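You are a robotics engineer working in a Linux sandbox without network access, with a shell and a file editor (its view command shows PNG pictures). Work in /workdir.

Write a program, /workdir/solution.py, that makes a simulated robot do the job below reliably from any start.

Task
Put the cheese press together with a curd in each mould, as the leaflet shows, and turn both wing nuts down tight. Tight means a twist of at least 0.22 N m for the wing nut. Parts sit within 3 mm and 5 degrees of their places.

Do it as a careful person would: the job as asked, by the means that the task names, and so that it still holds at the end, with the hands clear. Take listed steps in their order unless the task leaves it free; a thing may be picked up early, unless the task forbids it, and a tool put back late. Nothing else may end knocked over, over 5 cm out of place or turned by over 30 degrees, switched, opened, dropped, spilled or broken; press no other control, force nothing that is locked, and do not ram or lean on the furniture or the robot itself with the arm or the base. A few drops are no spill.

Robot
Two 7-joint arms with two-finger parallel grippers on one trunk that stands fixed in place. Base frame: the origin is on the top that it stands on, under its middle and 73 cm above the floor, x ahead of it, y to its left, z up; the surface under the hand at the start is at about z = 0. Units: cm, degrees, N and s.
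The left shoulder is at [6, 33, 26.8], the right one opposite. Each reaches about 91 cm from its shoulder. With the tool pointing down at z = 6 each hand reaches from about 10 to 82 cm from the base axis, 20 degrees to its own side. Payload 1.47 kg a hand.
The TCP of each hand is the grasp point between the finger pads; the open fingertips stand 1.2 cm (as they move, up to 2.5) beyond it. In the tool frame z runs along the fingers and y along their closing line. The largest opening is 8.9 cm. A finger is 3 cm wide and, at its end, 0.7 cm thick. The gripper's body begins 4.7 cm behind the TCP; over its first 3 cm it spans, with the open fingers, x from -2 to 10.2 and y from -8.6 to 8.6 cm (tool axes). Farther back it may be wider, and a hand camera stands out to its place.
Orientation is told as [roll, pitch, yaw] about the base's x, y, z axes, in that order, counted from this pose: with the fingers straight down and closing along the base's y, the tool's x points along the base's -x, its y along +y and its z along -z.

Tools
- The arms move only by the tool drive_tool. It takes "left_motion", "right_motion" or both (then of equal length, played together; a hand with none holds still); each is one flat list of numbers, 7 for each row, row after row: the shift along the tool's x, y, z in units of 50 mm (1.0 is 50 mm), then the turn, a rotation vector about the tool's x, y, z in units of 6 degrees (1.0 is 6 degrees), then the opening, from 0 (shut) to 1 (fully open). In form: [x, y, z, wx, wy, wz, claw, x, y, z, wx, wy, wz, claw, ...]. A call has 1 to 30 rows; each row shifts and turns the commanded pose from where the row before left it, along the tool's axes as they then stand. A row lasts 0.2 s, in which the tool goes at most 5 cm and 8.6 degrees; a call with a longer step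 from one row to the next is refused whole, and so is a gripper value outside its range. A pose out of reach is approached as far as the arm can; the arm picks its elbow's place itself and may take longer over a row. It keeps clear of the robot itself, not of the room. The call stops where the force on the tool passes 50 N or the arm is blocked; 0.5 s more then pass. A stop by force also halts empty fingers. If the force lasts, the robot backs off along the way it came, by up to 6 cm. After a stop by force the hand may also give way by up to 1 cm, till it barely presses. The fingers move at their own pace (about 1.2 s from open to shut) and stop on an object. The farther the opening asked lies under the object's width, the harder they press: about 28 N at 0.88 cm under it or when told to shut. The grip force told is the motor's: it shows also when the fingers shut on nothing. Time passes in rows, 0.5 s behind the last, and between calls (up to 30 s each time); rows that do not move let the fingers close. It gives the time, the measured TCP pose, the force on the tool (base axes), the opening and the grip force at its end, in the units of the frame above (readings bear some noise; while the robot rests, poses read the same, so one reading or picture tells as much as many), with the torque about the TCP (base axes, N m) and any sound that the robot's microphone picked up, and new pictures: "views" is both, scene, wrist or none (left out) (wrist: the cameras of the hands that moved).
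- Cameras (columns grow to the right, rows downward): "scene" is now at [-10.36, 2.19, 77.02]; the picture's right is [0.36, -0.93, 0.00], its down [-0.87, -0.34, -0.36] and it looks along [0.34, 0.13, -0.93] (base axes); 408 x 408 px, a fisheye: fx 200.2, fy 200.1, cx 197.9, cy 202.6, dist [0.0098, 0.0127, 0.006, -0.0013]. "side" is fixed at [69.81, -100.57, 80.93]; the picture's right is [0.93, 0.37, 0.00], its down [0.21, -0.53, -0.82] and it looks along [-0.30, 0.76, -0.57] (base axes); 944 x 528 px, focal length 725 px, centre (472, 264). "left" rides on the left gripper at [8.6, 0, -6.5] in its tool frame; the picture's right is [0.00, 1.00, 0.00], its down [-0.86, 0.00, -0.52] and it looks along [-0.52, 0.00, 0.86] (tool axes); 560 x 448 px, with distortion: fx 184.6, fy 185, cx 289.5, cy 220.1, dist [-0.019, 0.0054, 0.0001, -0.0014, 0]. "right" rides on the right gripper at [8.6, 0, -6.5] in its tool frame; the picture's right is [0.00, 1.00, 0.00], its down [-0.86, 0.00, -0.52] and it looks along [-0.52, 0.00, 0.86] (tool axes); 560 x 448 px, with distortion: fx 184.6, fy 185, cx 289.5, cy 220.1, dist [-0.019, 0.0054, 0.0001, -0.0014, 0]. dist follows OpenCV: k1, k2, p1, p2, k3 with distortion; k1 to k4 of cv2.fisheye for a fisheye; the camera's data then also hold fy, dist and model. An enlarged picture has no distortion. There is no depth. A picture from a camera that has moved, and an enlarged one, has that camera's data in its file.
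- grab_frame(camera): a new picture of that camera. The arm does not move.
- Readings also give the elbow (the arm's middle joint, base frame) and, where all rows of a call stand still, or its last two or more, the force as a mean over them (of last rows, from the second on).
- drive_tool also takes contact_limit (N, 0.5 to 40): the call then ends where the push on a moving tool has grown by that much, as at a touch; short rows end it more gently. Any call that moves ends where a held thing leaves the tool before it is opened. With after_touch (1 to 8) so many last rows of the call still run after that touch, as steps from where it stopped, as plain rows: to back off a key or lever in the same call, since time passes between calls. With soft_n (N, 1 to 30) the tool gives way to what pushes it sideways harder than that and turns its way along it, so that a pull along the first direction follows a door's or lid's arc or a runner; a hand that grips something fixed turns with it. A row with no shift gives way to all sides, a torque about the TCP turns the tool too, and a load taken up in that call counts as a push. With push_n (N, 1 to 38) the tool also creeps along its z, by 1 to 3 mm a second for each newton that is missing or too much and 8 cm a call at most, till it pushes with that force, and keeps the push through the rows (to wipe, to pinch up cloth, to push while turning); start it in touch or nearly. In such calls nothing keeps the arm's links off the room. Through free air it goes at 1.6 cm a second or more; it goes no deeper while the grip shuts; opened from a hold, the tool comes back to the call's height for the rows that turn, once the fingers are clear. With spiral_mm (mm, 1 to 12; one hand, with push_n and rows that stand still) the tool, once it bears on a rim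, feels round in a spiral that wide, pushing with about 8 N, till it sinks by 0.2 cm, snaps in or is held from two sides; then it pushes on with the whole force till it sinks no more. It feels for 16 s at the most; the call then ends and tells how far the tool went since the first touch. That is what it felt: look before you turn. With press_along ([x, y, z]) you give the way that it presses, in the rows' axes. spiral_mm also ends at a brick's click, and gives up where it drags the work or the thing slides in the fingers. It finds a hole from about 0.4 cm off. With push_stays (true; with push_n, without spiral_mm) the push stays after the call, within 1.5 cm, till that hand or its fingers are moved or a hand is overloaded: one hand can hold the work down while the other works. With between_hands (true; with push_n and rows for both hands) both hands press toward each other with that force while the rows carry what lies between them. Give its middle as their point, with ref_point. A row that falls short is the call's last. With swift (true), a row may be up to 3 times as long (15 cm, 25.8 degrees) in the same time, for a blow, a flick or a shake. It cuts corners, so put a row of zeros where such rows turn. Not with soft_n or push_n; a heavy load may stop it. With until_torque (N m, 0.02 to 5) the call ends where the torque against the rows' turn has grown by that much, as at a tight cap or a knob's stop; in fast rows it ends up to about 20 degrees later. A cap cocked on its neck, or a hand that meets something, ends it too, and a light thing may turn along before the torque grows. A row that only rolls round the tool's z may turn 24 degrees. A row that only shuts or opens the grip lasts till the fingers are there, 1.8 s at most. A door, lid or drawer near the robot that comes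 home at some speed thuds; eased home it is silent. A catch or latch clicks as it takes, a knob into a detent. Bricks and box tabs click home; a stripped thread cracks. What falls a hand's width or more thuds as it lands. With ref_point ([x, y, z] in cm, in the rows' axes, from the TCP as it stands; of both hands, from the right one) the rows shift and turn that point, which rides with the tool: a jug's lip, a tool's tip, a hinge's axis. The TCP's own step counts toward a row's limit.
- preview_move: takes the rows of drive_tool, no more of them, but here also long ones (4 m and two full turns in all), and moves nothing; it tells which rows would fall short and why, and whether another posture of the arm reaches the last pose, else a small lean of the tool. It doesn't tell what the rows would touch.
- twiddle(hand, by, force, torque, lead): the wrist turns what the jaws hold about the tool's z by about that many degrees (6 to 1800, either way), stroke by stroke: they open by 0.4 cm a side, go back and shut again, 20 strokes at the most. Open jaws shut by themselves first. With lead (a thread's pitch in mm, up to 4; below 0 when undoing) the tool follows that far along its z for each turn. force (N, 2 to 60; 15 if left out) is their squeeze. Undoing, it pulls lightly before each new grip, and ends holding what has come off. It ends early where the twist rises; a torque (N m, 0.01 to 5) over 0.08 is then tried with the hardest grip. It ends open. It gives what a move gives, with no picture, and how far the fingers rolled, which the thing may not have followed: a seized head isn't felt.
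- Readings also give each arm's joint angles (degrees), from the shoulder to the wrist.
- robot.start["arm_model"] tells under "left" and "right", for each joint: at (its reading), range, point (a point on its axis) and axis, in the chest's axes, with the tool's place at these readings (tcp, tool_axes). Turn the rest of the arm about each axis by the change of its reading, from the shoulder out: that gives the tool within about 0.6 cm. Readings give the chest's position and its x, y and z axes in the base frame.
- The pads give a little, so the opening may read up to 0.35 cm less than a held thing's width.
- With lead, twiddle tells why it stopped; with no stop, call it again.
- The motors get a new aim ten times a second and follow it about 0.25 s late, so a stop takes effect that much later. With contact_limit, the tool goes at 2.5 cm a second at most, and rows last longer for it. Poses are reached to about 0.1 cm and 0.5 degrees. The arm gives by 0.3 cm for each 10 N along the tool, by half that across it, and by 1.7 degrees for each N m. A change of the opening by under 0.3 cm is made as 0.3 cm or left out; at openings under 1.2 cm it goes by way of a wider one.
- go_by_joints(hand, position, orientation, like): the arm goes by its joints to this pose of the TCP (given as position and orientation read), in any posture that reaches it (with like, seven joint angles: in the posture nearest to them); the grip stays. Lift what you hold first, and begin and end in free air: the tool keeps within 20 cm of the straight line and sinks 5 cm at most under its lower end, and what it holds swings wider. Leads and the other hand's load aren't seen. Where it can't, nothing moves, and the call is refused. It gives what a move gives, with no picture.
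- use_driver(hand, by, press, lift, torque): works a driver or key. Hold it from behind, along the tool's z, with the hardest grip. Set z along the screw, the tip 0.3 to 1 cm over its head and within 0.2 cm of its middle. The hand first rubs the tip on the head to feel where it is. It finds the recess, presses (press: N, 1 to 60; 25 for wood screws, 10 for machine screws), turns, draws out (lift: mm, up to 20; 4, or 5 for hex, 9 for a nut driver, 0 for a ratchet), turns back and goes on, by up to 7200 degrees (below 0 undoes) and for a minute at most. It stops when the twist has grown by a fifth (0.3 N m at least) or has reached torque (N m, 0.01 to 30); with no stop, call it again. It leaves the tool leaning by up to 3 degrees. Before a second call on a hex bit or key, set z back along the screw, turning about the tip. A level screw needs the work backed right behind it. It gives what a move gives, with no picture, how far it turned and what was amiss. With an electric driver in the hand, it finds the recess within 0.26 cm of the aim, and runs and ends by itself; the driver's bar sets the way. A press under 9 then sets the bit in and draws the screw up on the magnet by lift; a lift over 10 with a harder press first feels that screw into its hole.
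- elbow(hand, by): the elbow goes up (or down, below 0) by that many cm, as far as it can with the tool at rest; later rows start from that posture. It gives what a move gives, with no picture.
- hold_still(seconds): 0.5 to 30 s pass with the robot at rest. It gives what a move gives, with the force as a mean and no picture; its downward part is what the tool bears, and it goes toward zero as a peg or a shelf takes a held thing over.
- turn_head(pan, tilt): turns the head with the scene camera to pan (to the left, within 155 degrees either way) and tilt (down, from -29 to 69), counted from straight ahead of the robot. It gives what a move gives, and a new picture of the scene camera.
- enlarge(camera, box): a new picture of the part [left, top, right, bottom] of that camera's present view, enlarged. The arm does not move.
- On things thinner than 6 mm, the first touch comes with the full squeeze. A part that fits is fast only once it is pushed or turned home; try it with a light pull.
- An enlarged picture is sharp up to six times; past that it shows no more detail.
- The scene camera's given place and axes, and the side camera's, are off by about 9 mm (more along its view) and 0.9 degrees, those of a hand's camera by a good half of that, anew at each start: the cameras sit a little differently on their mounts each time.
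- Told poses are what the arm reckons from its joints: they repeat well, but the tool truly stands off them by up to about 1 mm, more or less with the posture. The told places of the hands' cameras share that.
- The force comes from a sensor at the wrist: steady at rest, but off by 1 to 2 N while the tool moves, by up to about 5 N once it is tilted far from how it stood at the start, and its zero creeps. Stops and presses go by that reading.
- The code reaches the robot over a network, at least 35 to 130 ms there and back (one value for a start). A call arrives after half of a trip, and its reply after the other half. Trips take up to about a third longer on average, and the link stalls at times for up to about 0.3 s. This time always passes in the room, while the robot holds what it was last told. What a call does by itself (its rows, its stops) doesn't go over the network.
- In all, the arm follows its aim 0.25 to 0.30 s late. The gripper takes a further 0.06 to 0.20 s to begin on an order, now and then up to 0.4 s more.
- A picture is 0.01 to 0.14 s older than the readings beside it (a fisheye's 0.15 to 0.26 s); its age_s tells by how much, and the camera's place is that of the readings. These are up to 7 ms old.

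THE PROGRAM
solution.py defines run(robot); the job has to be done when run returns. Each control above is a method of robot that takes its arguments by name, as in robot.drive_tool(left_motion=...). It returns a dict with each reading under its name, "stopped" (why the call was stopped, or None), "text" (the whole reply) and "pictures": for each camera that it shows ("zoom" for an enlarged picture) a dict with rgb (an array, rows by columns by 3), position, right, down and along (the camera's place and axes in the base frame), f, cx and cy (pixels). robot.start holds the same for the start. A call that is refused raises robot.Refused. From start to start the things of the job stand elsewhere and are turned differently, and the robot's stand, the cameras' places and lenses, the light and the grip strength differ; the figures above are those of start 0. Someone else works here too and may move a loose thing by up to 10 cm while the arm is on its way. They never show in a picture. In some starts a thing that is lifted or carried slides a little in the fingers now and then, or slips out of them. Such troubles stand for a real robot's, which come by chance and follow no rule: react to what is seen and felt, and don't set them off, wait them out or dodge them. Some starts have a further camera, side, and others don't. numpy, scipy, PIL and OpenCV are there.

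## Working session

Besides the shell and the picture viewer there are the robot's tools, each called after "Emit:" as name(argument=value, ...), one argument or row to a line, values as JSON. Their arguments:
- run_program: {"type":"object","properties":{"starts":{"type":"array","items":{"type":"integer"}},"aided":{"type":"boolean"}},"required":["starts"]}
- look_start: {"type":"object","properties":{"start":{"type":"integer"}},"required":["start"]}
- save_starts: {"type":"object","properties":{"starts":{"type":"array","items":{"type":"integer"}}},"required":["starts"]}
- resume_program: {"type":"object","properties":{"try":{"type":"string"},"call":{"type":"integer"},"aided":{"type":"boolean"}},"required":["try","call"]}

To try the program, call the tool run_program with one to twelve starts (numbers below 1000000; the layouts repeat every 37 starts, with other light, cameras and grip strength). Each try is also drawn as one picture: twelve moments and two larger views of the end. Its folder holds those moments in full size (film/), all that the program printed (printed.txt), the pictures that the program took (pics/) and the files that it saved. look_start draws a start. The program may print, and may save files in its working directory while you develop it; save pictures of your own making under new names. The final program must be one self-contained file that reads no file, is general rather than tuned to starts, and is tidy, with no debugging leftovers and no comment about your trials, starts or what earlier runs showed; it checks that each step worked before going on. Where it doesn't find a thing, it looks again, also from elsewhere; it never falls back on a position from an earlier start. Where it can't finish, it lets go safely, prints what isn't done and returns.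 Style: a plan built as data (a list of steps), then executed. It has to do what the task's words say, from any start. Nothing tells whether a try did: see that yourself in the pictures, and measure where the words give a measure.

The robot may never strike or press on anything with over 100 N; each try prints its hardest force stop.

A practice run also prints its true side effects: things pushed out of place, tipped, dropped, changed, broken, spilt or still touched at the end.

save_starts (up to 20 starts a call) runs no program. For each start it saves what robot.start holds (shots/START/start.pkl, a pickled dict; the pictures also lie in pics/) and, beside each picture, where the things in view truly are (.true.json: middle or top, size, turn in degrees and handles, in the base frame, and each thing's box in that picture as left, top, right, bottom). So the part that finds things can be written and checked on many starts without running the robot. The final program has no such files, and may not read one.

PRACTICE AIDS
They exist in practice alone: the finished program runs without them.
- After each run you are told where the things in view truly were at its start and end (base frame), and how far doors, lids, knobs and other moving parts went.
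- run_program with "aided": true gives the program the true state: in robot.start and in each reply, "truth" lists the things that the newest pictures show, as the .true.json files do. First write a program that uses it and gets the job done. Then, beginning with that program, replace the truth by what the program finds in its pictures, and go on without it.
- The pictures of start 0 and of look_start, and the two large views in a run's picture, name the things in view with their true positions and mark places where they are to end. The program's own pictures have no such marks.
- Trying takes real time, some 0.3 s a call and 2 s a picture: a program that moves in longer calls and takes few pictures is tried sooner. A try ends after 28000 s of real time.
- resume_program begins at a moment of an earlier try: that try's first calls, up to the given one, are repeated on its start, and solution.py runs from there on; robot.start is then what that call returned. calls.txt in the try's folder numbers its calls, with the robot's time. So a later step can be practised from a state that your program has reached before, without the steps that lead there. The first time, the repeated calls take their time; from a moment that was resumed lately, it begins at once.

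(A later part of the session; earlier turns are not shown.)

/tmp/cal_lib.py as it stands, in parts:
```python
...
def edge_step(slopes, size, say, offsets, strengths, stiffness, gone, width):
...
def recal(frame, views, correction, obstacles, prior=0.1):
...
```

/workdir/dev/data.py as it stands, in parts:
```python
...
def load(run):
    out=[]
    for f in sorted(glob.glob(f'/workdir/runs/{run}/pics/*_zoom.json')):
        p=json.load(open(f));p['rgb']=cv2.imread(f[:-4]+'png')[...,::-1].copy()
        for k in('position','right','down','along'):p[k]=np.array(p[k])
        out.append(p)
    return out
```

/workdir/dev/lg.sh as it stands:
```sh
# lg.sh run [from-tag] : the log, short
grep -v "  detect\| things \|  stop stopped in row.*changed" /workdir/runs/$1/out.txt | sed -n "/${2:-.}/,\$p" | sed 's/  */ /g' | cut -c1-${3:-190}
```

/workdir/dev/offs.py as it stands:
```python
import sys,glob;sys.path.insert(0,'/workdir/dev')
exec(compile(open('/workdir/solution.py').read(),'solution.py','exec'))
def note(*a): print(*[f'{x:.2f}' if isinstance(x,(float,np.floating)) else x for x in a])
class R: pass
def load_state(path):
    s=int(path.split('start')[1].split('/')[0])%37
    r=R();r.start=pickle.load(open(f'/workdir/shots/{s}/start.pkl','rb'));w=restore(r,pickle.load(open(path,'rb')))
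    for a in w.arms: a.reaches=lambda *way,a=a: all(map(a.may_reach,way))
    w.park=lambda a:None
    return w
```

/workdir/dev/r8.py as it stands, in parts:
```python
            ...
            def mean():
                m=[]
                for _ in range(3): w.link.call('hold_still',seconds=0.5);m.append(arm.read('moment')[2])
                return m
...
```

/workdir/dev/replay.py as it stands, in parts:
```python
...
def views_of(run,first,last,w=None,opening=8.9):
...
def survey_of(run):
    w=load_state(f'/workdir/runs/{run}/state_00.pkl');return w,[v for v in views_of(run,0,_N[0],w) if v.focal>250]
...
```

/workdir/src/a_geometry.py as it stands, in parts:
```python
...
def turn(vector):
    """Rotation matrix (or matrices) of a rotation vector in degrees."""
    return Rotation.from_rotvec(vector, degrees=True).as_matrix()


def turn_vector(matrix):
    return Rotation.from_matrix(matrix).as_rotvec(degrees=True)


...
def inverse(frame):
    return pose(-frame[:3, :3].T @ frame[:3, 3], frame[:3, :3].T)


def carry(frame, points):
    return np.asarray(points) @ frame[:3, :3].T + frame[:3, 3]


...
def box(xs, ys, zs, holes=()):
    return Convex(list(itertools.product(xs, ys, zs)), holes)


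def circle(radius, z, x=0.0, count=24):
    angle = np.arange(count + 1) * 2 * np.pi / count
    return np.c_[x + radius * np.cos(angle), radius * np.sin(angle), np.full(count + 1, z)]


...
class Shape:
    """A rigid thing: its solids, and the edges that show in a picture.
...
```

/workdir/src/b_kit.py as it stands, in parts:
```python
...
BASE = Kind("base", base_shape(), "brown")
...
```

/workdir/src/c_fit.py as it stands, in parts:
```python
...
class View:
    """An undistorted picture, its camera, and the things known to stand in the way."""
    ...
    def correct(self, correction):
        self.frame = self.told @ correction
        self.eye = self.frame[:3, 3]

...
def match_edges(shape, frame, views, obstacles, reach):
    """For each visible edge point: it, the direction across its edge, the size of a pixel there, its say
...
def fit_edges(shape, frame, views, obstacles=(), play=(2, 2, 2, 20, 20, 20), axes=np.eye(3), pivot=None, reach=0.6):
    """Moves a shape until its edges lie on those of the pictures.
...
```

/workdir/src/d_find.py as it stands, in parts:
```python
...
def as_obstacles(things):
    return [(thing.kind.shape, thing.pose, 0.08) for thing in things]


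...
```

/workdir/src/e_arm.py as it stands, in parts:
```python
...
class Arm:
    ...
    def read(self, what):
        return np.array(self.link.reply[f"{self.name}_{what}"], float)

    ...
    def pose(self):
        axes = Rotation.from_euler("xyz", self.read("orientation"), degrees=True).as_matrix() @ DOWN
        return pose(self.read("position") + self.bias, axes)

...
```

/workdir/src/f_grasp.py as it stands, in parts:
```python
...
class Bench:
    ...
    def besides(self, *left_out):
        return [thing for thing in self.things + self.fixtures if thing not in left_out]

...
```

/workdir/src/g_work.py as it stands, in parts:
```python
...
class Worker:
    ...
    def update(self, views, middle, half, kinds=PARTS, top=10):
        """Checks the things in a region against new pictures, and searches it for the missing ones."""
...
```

```bash
cd /workdir; bash dev/lg.sh 043_start24 . 260 | head -30; bash dev/lg.sh 043_start34 . 200 | head -24
```

```text
 97.5 #83 base [ 0. 0.02 0.05 0. -0. -0.01] 0.91 2028
 97.5 #83 level left [35.63 9.12 0.94] [ 0.25 0.51 -1.14]
 97.5 #83 level right [35.67 8.9 1.06] [0.1 0.26 0.1 ]
 97.5 #83 base [ 0.03 0.01 0. 0. -0. -0.01] 0.90 2028
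 97.5 #83 seat the pan 0.47 0.32 1038
 97.5 #83 ===== 00
 133.6 #88 grasp left pan 0.64 [25.9 15.03 4.1 0. 0. 75. ] [ 42.09 -34.92 6.2 0. -0. 124.84] [ 0. -4.85 3.1 ] 2.10 0.00
 138.6 #92 refit base [-0.19 -0.06 0.02 -0. 0. -0.09] 0.96 0.98 241
 143.9 #96 refit pan [-0.05 0.06 -0.04 0. -0. -0.15] 0.94 1.00 181
 150.5 #99 gripped False 0.29 25.6 [-0.3 -0.4 0.4] [-0.12 0.05 -0.07]
 154.0 #103 hold [-0.06 0.01 -0.02 -0.63 0.05 0.06] 0.93 0.99 125 0.29 25.0
 159.8 #107 hold [-0. -0. 0. -0.82 0.15 0.05] 0.85 0.99 125 0.29 25.2
 159.8 #107 refit base [ 0.02 -0.01 0. 0. -0. 0.03] 0.94 0.97 34
 163.9 #109 lower True 0.03 [ 0. -0.3 -0.7] [ 0. 0. -0.01]
 168.6 #114 judge pan [-0.11 -0.04 -0.01 -0. 0.02 -0.02] 0.96 1.00 182
 168.6 #114 judge pan [-0.06 0.01 0.08 -0.59 1.1 -0.65] 0.81 1.00 181
 168.6 #114 ===== 01
 168.6 #115 grasp left mould holder 3.15 [ 34.46 16.89 3.79 0. -0. -17.03] [ 35.95 -34.69 6.29 0. -0. 34.52] [0. 3.35 2.79] 3.10 0.00
 174.0 #119 refit mould holder [ 0.08 -0.07 0.11 -0. -0. -0.1 ] 0.96 0.98 268
 180.5 #122 gripped False 1.08 19.3 [-0.1 -0.3 0.3] [-0.02 0.04 0.01]
 183.9 #126 hold [ 0.01 -0.01 -0.12 -0.1 0.09 0.08] 0.79 0.96 239 1.08 18.3
 190.4 #130 hold [ 0. -0. -0.02 0.17 0.08 -0.04] 0.85 0.90 239 1.08 18.4
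 190.4 #130 refit pan [ 0.02 0.02 -0.01 0. 0. 0.08] 0.81 0.99 131
 195.4 #132 lower True 0.16 [0.1 0. 1.5] [ 0.07 -0.03 -0.04]
 196.4 #134 refit base [ 0.01 -0.04 -0.01 0. -0. -0.07] 0.91 0.91 201
 196.4 #134 refit mould holder [ 0.08 0.02 0.03 0. -0. -0.09] 0.86 0.89 158
 196.4 #134 centre [-0.09 -0.13 -0. ]
 203.1 #140 judge mould holder [-0.12 0.09 0.05 0.01 0.02 0.23] 0.95 0.95 196
 203.1 #140 judge mould holder [-0.11 0.06 0.11 -0.28 -0.02 0.23] 0.97 0.95 246
 203.1 #140 ===== 02
 107.6 #84 base [-4.6 0.01 -0.11 -0. 0. 0.03] 0.90 2055
 107.6 #84 level left [35.6 3.87 1. ] [ 0.03 -0.53 0.6 ]
 107.6 #84 level right [35.48 3.97 0.9 ] [ 0.45 -0.22 0.04]
 107.6 #84 base [ 0.11 0.1 -0.09 -0. 0. -0.4 ] 0.54 1934
 107.6 #84 seat the pan 0.41 0.28 911
 107.6 #84 ===== 00
 145.5 #88 grasp left pan 0.94 [25.26 3.07 4.1 -0. 0. 86.68] [ 45. -40.23 6.2 0. 0. 130.21] [ 0. -4.85 3.1 ] 2.10 0.00
 151.1 #92 refit base [-0.23 0.23 -0.08 0. -0. -0.28] 0.84 1.00 249
 156.5 #96 refit pan [-0.29 -0.05 -0.15 0. -0. -0.06] 0.77 1.00 193
 163.8 #99 gripped False 0.28 25.6 [ 0.5 -0.2 0.5] [-0.06 -0.03 0.07]
 167.4 #103 hold [ 0.04 0.05 -0.03 -1.74 -0.8 0.64] 0.79 1.00 88 0.28 25.2
 174.1 #107 hold [ 0.06 0.01 -0. -1.9 0.04 -0.07] 0.83 1.00 88 0.28 25.7
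 174.1 #107 refit base [-0. 0.03 0. 0. -0. 0.22] 0.96 0.95 33
 178.3 #109 lower True 0.08 [-0.4 -0.4 0. ] [-0.13 -0.08 -0.02]
 183.2 #114 judge pan [-0.04 0.01 -0.07 0.06 -0.05 -0.36] 0.80 1.00 182
 183.2 #114 judge pan [-0.07 -0.04 -0.21 -0.26 -0.66 -0.17] 0.93 0.99 183
 183.2 #114 ===== 01
 183.2 #115 grasp left mould holder 2.33 [33.13 2.29 2.84 0. 0. -2.59] [ 41.36 -44.06 5.34 0. -0. 43.83] [0. 0. 1.84] 8.90 0.00
 189.3 #119 refit mould holder [-0.22 0.24 0.03 -0. 0. 0.27] 0.93 0.97 276
 196.5 #122 gripped False 7.75 27.5 [-1.5 -0.5 6.2] [-0.91 -0.08 -0.29]
 200.3 #126 hold [ 0.42 0.05 0.05 -0. -0.56 0.48] 0.69 0.95 237 7.75 27.3
 207.2 #130 hold [-0. 0.02 0. 0.04 0.09 -0.06] 0.74 0.93 237 7.75 27.1
 207.2 #130 refit pan [ 0.08 0.4 -0.05 0. -0. 0.17] 0.70 0.99 143
 210.4 #133 hold [0. 0. 0. 0.03 0.04 0.02] 0.75 0.95 237 7.75 27.4
```

```bash
cd /workdir; cat > /tmp/t8.py <<'E'
exec(open('/tmp/cal_lib.py').read())
for run in ('042_start34','043_start34','042_start24','043_start24','038_start24','038_start19','042_start19','038_start29','042_start29'):
    w,V=survey_of(run);b=w.bench;P=w.built['base'].pose.copy();b.things=[]
    if run=='042_start34': P[1,3]=4
    a=w.arms[0];vs=[v for v in V if v.side==1];O=as_obstacles(b.besides());out=[f'{a.correction[:3,3]}{turn_vector(a.correction[:3,:3])}']
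    for prior in (0.1,1):
        c,f,s=recal(P,vs,a.correction,O,prior);out.append(f'| {c[:3,3]}{turn_vector(c[:3,:3])} {s:.2f}')
    print(run,*out)
E
python3 /tmp/t8.py;  bash dev/lg.sh 043_start34 "#133 hold" 200 | head -14
```

```text
042_start34 [0.38 0.4  0.65][ 0.56 -0.97 -0.3 ] | [0.09 0.5  0.67][ 0.78 -0.71 -0.01] 0.65 | [-0.15  0.53  0.66][ 0.82 -0.4   0.15] 0.67
043_start34 [ 0.03 -0.53  0.6 ][-0.61 -0.55  0.1 ] | [-0.07 -0.36  0.68][-0.37 -0.47  0.16] 0.56 | [-0.24  0.56  0.63][ 0.84 -0.29  0.23] 0.66
042_start24 [ 0.24  0.65 -1.18][-0.23  0.14 -0.25] | [ 0.28  0.5  -1.18][-0.42  0.14 -0.41] 0.85 | [ 0.29  0.42 -1.18][-0.52  0.13 -0.41] 0.85
043_start24 [ 0.25  0.54 -1.19][-0.36  0.15 -0.29] | [ 0.27  0.45 -1.21][-0.49  0.16 -0.39] 0.86 | [ 0.27  0.41 -1.21][-0.55  0.15 -0.4 ] 0.86
038_start24 [ 0.13  0.45 -1.17][-0.47  0.27 -0.26] | [ 0.25  0.42 -1.2 ][-0.52  0.18 -0.38] 0.87 | [ 0.28  0.41 -1.2 ][-0.54  0.14 -0.4 ] 0.87
038_start19 [-0.53  0.78 -0.01][0.39 0.03 0.57] | [-0.32  0.68 -0.  ][ 0.25 -0.16  0.39] 0.82 | [-0.21  0.56 -0.  ][ 0.1  -0.3   0.36] 0.82
042_start19 [-0.4   0.81  0.02][ 0.43 -0.13  0.5 ] | [-0.28  0.64  0.03][ 0.22 -0.19  0.37] 0.80 | [-0.24  0.49  0.03][ 0.04 -0.26  0.39] 0.82
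038_start29 [0.33 0.1  1.19][-0.56 -0.29  0.47] | [0.36 0.04 1.18][-0.67 -0.3   0.33] 0.88 | [ 0.38 -0.    1.17][-0.73 -0.33  0.31] 0.89
042_start29 [ 0.05 -0.01  1.21][-0.68  0.07  0.44] | [0.27 0.04 1.18][-0.65 -0.19  0.39] 0.87 | [0.36 0.04 1.18][-0.66 -0.32  0.33] 0.87
 210.4 #133 hold [0. 0. 0. 0.03 0.04 0.02] 0.75 0.95 237 7.75 27.4
 210.4 #133 refit pan [-0.04 0.02 -0.04 0. 0. 0.09] 0.68 0.99 140
 216.6 #135 lower True 0.03 [-0.7 0. 1. ] [ 0.09 -0.12 0.02]
 217.8 #137 refit base [ 0.22 -0.21 -0.05 -0. -0. 0.09] 0.54 0.86 110
 217.8 #137 refit mould holder [-0. 0.08 0. 0. -0. 0.05] 0.74 0.91 115
 217.8 #137 centre [-0.59 -0.29 -0. ]
 223.1 #142 judge mould holder [ 0.01 0.14 0. 0.01 0.01 -0.11] 0.90 0.96 170
 223.1 #142 judge mould holder [ 0.01 0.15 0.01 0.3 0.04 -0.09] 0.91 0.96 180
 223.1 #142 ===== 02
 228.4 #144 RESULT [] real 248.84
```

```bash
cd /workdir; cat > /tmp/t9.py <<'E'
exec(open('/tmp/cal_lib.py').read())
def recal2(frame, views, correction, obstacles):
    gone=np.zeros(11);stiffness=np.diag(1/np.r_[[1]*3,np.radians([1]*3),1,1,0.05,0.03,0.03]**2)
    for width in (0.8,0.6,0.4,0.3,0.2,0.12,0.12):
        rows=[]
        for view in views:
            view.correct(correction)
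            m=match_edges(BASE.shape,frame,[view],obstacles,width)
            if m:
                points,across,*rest=m;R=view.frame[:3,:3];loc=(points-view.eye)@R;ac=across@R
                rows.append((np.c_[-ac,-np.cross(points-view.eye,across)@R,across[:,:2],np.cross(points-frame[:3,3],across)[:,2],ac[:,0]*loc[:,0],ac[:,1]*loc[:,1]],*rest))
        step,support=edge_step(*map(np.concatenate,zip(*rows)),stiffness,gone,width);gone+=step
        correction=correction@pose(step[:3],turn(np.degrees(step[3:6])))
        for v in views: v.focal2=getattr(v,'focal2',np.ones(2))*(1+step[9:])
        frame=pose(frame[:3,3]+[*step[6:8],0],turn(Z*np.degrees(step[8]))@frame[:3,:3])
    return correction,frame,support,gone[9:]*100
def project(self, points):
    local = (points - self.eye) @ self.frame[:3, :3]
    depth = np.maximum(local[..., 2], 1e-3)
    return local[..., :2] / depth[..., None] * self.focal*getattr(self,'focal2',1) + self.centre, depth
View.project=project
for run in sys.argv[1:]:
    w,V=survey_of(run);b=w.bench;P=w.built['base'].pose.copy();b.things=[]
    if run=='042_start34': P[1,3]=4
    out=[]
    for a in w.arms:
        vs=[v for v in V if v.side==a.side];O=as_obstacles(b.besides())
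        c,f,s=recal(P,vs,a.correction,O,1);c2,f2,s2,g=recal2(f,vs,c,O);out.append(f'| {s:.2f}>{s2:.2f} {g} {c2[:3,3]} {f2[:2,3]}')
    print(run,*out,flush=True)
E
python3 /tmp/t9.py 042_start34 043_start34 042_start24 042_start19 042_start15 042_start29 > /tmp/a.txt & python3 /tmp/t9.py 038_start25 038_start26 038_start21 038_start22 038_start17 038_start18 > /tmp/b.txt; wait; cat /tmp/a.txt /tmp/b.txt
```

```text
042_start34 | 0.67>0.67 [-0.15  0.12] [-0.16  0.42  0.65] [35.6   3.79] | 0.90>0.90 [-0.04 -0.1 ] [0.52 0.12 0.01] [35.49  3.98]
043_start34 | 0.66>0.66 [-0.17  0.02] [-0.24  0.49  0.65] [35.6   3.77] | 0.90>0.90 [ 0.01 -0.01] [ 0.54  0.11 -0.01] [35.48  3.97]
042_start24 | 0.85>0.86 [-0.18 -0.45] [ 0.28  0.48 -1.08] [35.64  9.13] | 0.90>0.90 [ 0.17 -0.01] [0.1  0.25 0.06] [35.66  8.91]
042_start19 | 0.82>0.86 [ 0.17 -0.46] [-0.21  0.65  0.09] [35.44  4.15] | 0.88>0.89 [0.26 0.03] [-0.44 -0.17  0.06] [35.6   3.91]
042_start15 | 0.81>0.82 [0.49 0.28] [-0.31 -0.2   0.41] [30.66  9.09] | 0.85>0.85 [0.3  0.13] [-0.48  0.34 -0.37] [30.54  8.81]
042_start29 | 0.87>0.90 [-0.57 -0.99] [0.35 0.09 1.39] [35.54  4.2 ] | 0.84>0.84 [0.3  0.26] [ 0.14  0.73 -0.49] [35.55  4.12]
038_start25 | 0.76>0.75 [0.76 1.06] [-0.32 -0.02 -0.11] [35.25  9.01] | 0.93>0.92 [ 0.12 -0.  ] [ 0.23  0.37 -0.6 ] [35.61  9.1 ]
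038_start26 | 0.90>0.91 [0.52 0.32] [ 0.01 -0.2   0.67] [35.56  3.95] | 0.90>0.90 [-0.05 -0.16] [-0.2  -0.28  0.09] [35.39  3.98]
038_start21 | 0.92>0.92 [ 0.16 -0.02] [-0.28 -0.15 -0.73] [35.62  8.99] | 0.90>0.90 [ 0.15 -0.02] [0.55 0.12 0.55] [35.51  8.9 ]
038_start22 | 0.92>0.92 [ 0.06 -0.14] [-0.2  -0.65 -0.07] [35.67 -0.93] | 0.93>0.93 [ 0.05 -0.27] [ 0.19 -0.34  0.08] [35.55 -1.11]
038_start17 | 0.84>0.84 [ 0.14 -0.15] [0.34 0.42 0.1 ] [35.43  4.02] | 0.90>0.90 [0.25 0.11] [-0.26 -0.37 -0.48] [35.52  4.15]
038_start18 | 0.88>0.89 [0.62 0.34] [-0.36 -0.18 -1.34] [30.45 -0.85] | 0.90>0.91 [0.57 0.48] [-0.02  0.44 -0.43] [30.58 -0.93]
```

```bash
cd /workdir; cat > /tmp/t10.py <<'E'
exec(open('/workdir/dev/replay.py').read())
F=[]
for run in ('042_start34','042_start21','042_start15'):
    w=load_state(f'/workdir/runs/{run}/state_00.pkl');V=[v for v in views_of(run,0,_N[0],w) if v.focal<250]
    print(run,[(v.call,v.side,round(v.focal)) for v in V])
    v=V[0];c=v.project(carry(v.tool,np.array([0,0,0.])))[0];im=v.rgb[...,::-1]
    x,y=c.astype(int);crop=cv2.resize(im[y-70:y+80,x-150:x+150],None,fx=5,fy=5,interpolation=cv2.INTER_CUBIC);crop=np.uint8(255*(crop/255)**0.6)
    for s in(-1,1):
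        for p in [(a,s*b,z) for a in(-1.5,1.5) for b in (4.44,5.14) for z in(1.2,-2.6)]:
            u=(v.project(carry(v.tool,np.array(p)))[0]-[x-150,y-70]+.5)*5-.5;cv2.circle(crop,tuple(np.round(u).astype(int).tolist()),3,(255,0,255),-1)
    F.append(crop)
cv2.imwrite('/tmp/m.jpg',np.vstack(F[:2]))
E
python3 /tmp/t10.py; sed -n 86,192p src/a_geometry.py
```

```text
042_start34 [(8, 1, 208)]
042_start21 [(8, 1, 185)]
042_start15 [(7, 1, 185)]
class Convex:
    """The convex hull of some corners, less some convex holes."""

    def __init__(self, corners, holes=()):
        self.corners, self.holes = np.asarray(corners, float), holes
        planes = np.unique(ConvexHull(self.corners).equations.round(6), axis=0)
        self.normals, self.offsets = planes[:, :3].T, planes[:, 3]

    def distance(self, points):
        gap = (points @ self.normals + self.offsets).max(-1)
        for hole in self.holes:
            gap = np.maximum(gap, -hole.distance(points))
        return gap

    def span(self, points, rays, grow):
        """How far along each ray it enters and leaves the hull."""
        height = points @ self.normals + self.offsets - grow
        slope = rays @ self.normals
        slope[np.abs(slope) < 1e-9] = 1e-9
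        crossing = -height / slope
        return (np.maximum(np.where(slope < 0, crossing, -1e9).max(1), 0),
                np.minimum(np.where(slope > 0, crossing, 1e9).min(1), 1))

    def hides(self, points, eye, grow):
        rays = eye - points
        enter, leave = self.span(points, rays, grow)
        hidden = leave > enter
        for hole in self.holes:
            hole_enter, hole_leave = hole.span(points, rays, -grow)
            hidden &= (hole_enter > enter) | (hole_leave < leave)
        return hidden


def box(xs, ys, zs, holes=()):
    return Convex(list(itertools.product(xs, ys, zs)), holes)


def circle(radius, z, x=0.0, count=24):
    angle = np.arange(count + 1) * 2 * np.pi / count
    return np.c_[x + radius * np.cos(angle), radius * np.sin(angle), np.full(count + 1, z)]


def drum(radius, low, high, x=0.0, holes=()):
    return Convex(np.r_[circle(radius, low, x), circle(radius, high, x)], holes)


def rectangle(half_x, half_y, z, x=0.0):
    return np.array([[x + a * half_x, b * half_y, z] for a, b in ((1, 1), (-1, 1), (-1, -1), (1, -1), (1, 1))])


class Shape:
    """A rigid thing: its solids, and the edges that show in a picture.

    paths are polylines, rings are (radius, z, x) and walls are upright cylinders (radius, low, high, x).
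    """

    def __init__(self, solids, paths=(), rings=(), walls=(), step=0.5):
        self.solids, self.step = solids, step
        points, tangents, radii = [np.zeros((0, 3))], [np.zeros((0, 3))], []

        def add_line(start, end, radius):
            count = max(1, round(np.linalg.norm(end - start) / step))
            points.append(start + np.outer((np.arange(count) + 0.5) / count, end - start))
            tangents.append(np.tile(unit(end - start), (count, 1)))
            radii.extend([radius] * count)

        for path in paths:
            for start, end in zip(path, path[1:]):
                add_line(start, end, 0)
        for radius, z, x in rings:
            ring = circle(radius, z, x, max(16, round(2 * np.pi * radius / step)))[:-1]
            points.append(ring)
            tangents.append(unit(np.cross(Z, ring - x * X)))
            radii.extend([0] * len(ring))
        for radius, low, high, x in walls:
            for side in (-1, 1):
                add_line(np.array([x, 0, low]), np.array([x, 0, high]), side * radius)
        self.points, self.tangents, self.radii = np.vstack(points), np.vstack(tangents), np.array(radii)
        self.corners = np.vstack([solid.corners for solid in solids])
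        self.middle = (self.corners.min(0) + self.corners.max(0)) / 2
        self.reach = np.linalg.norm(self.corners - self.middle, axis=1).max()

    def outline(self, eye):
        """The edge points, with those of the walls put on their silhouettes as seen from eye."""
        toward = (eye - self.points) * [1, 1, 0]
        share = np.clip(self.radii / np.maximum(np.linalg.norm(toward, axis=1), 1e-6), -1, 1)[:, None]
        toward = unit(toward)
        return self.points + self.radii[:, None] * (share * toward + np.sqrt(1 - share ** 2) * np.cross(Z, toward))

    def distance(self, points):
        return np.min([solid.distance(points) for solid in self.solids], axis=0)

    def hides(self, points, eye, grow):
        return np.any([solid.hides(points, eye, grow) for solid in self.solids], axis=0)

    def layer(self, inner, outer, count):
        """Points that lie between two distances from the surface."""
        low, high = self.corners.min(0) - outer, self.corners.max(0) + outer
        points = np.random.default_rng(0).uniform(low, high, (60000, 3))
        gap = np.concatenate([self.distance(batch) for batch in np.split(points, 30)])
        return points[(gap > inner) & (gap < outer)][:count]

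    def probes(self):
        """A few points within the shape, a few just outside it, and a few on its edges."""
        edges = self.points[self.radii == 0]
        return self.layer(-1.0, -0.03, 90), self.layer(0.5, 1.1, 90), edges[::max(1, len(edges) // 50)]
```

View /tmp/m.jpg

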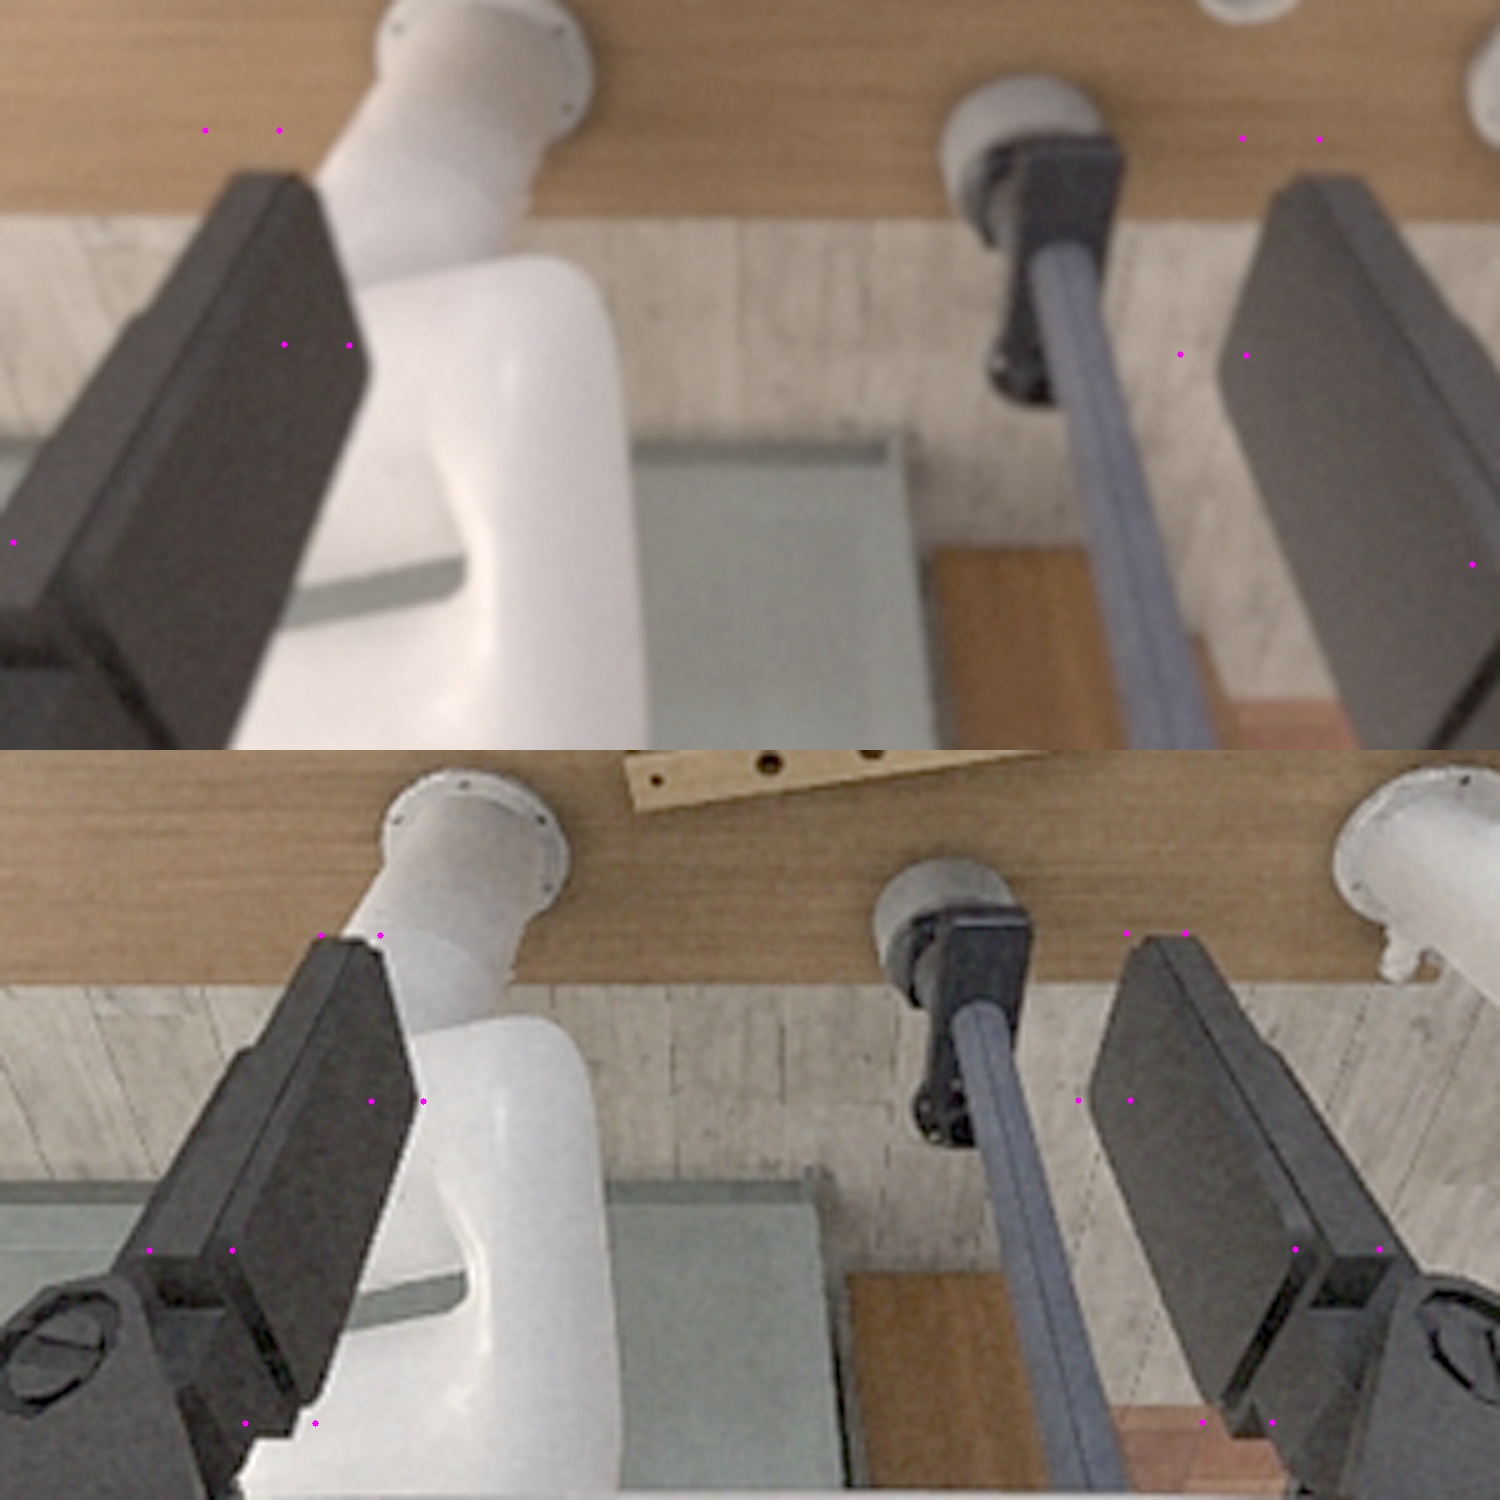

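```bash
cd /workdir; cat > /tmp/fing.py <<'E'
exec(open('/workdir/dev/replay.py').read())
def start_view(s,name):
    p=dict(pickle.load(open(f'/workdir/shots/{s}/start.pkl','rb'))['pictures'][name])
    K=np.array([[p['f'],0,p['cx']-.5],[0,p.get('fy',p['f']),p['cy']-.5],[0,0,1]]);f=p['f']*2
    K2=np.array([[f,0,279.5],[0,f,50-.5],[0,0,1]])
    mx,my=cv2.initUndistortRectifyMap(K,np.array(p['dist']),None,K2,(560,448),cv2.CV_32FC1)
    p.update(rgb=cv2.remap(p['rgb'],mx,my,cv2.INTER_CUBIC),f=f,cx=280,cy=50)
    return View(p,np.eye(4),1 if name=='left' else -1)
def fingers(g=(4.44,5.14,1.5,-1.4,1.2,1.15)):
    inner,outer,near,far,tip,tip2=g
    paths=[np.array(p)*[1,s,1] for s in(-1,1) for p in([(near,outer,-0.3),(near,outer,tip),(near,inner+0.2,tip)],[(near-.3,inner,tip2),(far,inner,tip2),(far,inner,-2.0)])]
    return Shape([box((-1.3,1.3),sorted((s*4.55,s*5.0)),(-2,1)) for s in(-1,1)],paths,step=0.12)
def fit_fingers(shape,v):
    best=None
    for sh in [0*X,*circle(0.7,0,count=6)[1:]]:
        g=pose(v.frame[:3,:3]@sh)@v.tool
        f=fit_edges(shape,g,[v],play=(1,1,1,.5,.5,.5),reach=0.6,pivot=np.array([0,0,1.2]))
        if best is None or f.support>best.support+.02: best=f
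    return best
if __name__=='__main__':
    sh=fingers();R=[];ims=[];VS=[]
    for s in range(37):
        for n in('left','right'):
            v=start_view(s,n);f=fit_fingers(sh,v);d=inverse(v.tool)@f.pose;R.append([*(carry(d,np.array([0,0,1.2]))-[0,0,1.2]),*turn_vector(d[:3,:3]),f.support]);VS.append((v,f))
            if s in(0,5,19,34):
                im=np.uint8(255*(v.rgb[...,::-1]/255)**.6).copy()
                for u in v.project(carry(f.pose,sh.points))[0]: cv2.circle(im,tuple(np.round(u*16).astype(int).tolist()),10,(255,0,255),-1,cv2.LINE_AA,4)
                ims.append(im[80:380])
    R=np.array(R);print(R.mean(0),R.std(0),np.sort(R[:,6]))
    off=[]
    for v,f in VS:
        m=match_edges(sh,f.pose,[v],(),0.12)
        if len(m[0])==len(sh.points): off.append(np.where(m[5][:,0]>.3,m[4][:,0],np.nan))
    print(len(off),(np.nanmedian(off,0)*100).round().astype(int))
    cv2.imwrite('/tmp/m.jpg',np.vstack([np.hstack(ims[k:k+2]) for k in(0,2,4,6)]))
E
python3 /tmp/fing.py
```

```text
[-0.06  0.02 -0.04 -0.01  0.15 -0.02  0.95] [0.44 0.32 0.58 0.21 0.09 0.19 0.04] [0.62 0.86 0.91 0.91 0.92 0.92 0.93 0.94 0.94 0.94 0.94 0.94 0.94 0.94 0.95 0.95 0.95 0.95 0.95 0.95 0.95 0.95 0.95 0.96 0.96 0.96 0.96 0.96 0.96 0.96 0.96 0.96 0.96 0.96 0.96 0.96 0.96 0.96 0.96 0.96 0.96 0.97 0.97 0.97 0.97 0.97 0.97 0.97 0.97
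 0.97 0.97 0.97 0.97 0.97 0.97 0.97 0.97 0.97 0.97 0.98 0.98 0.98 0.98 0.98 0.98 0.98 0.98 0.98 0.98 0.98 0.98 0.98 0.99 0.99]
74 [ 3  3  3  3  3  3  3  3  3  3  2  0 -4 -4 -4 -3  1  1  1  1  1  1  1  1  1  1  1  1  1  1  1  1  1  1  1  0  0 -2 -2  0  1  1  1  1  1  1  1  1  1  1  1  1  1  1  1  1  1  1  1  1  1  1  1  1 -3 -3 -3 -3 -3 -3 -3 -3 -3 -3 -2  0  3  3  3  4 -1 -2 -2
 -2 -2 -1 -1 -1 -1 -1 -1 -1 -1 -1 -1 -1 -1 -1 -1 -1  0  2  2  0 -1 -1 -1 -1 -1 -1 -1 -1 -1 -1 -1 -1 -1 -1 -1 -1 -1 -1 -1 -1 -1 -1 -1 -1]
```

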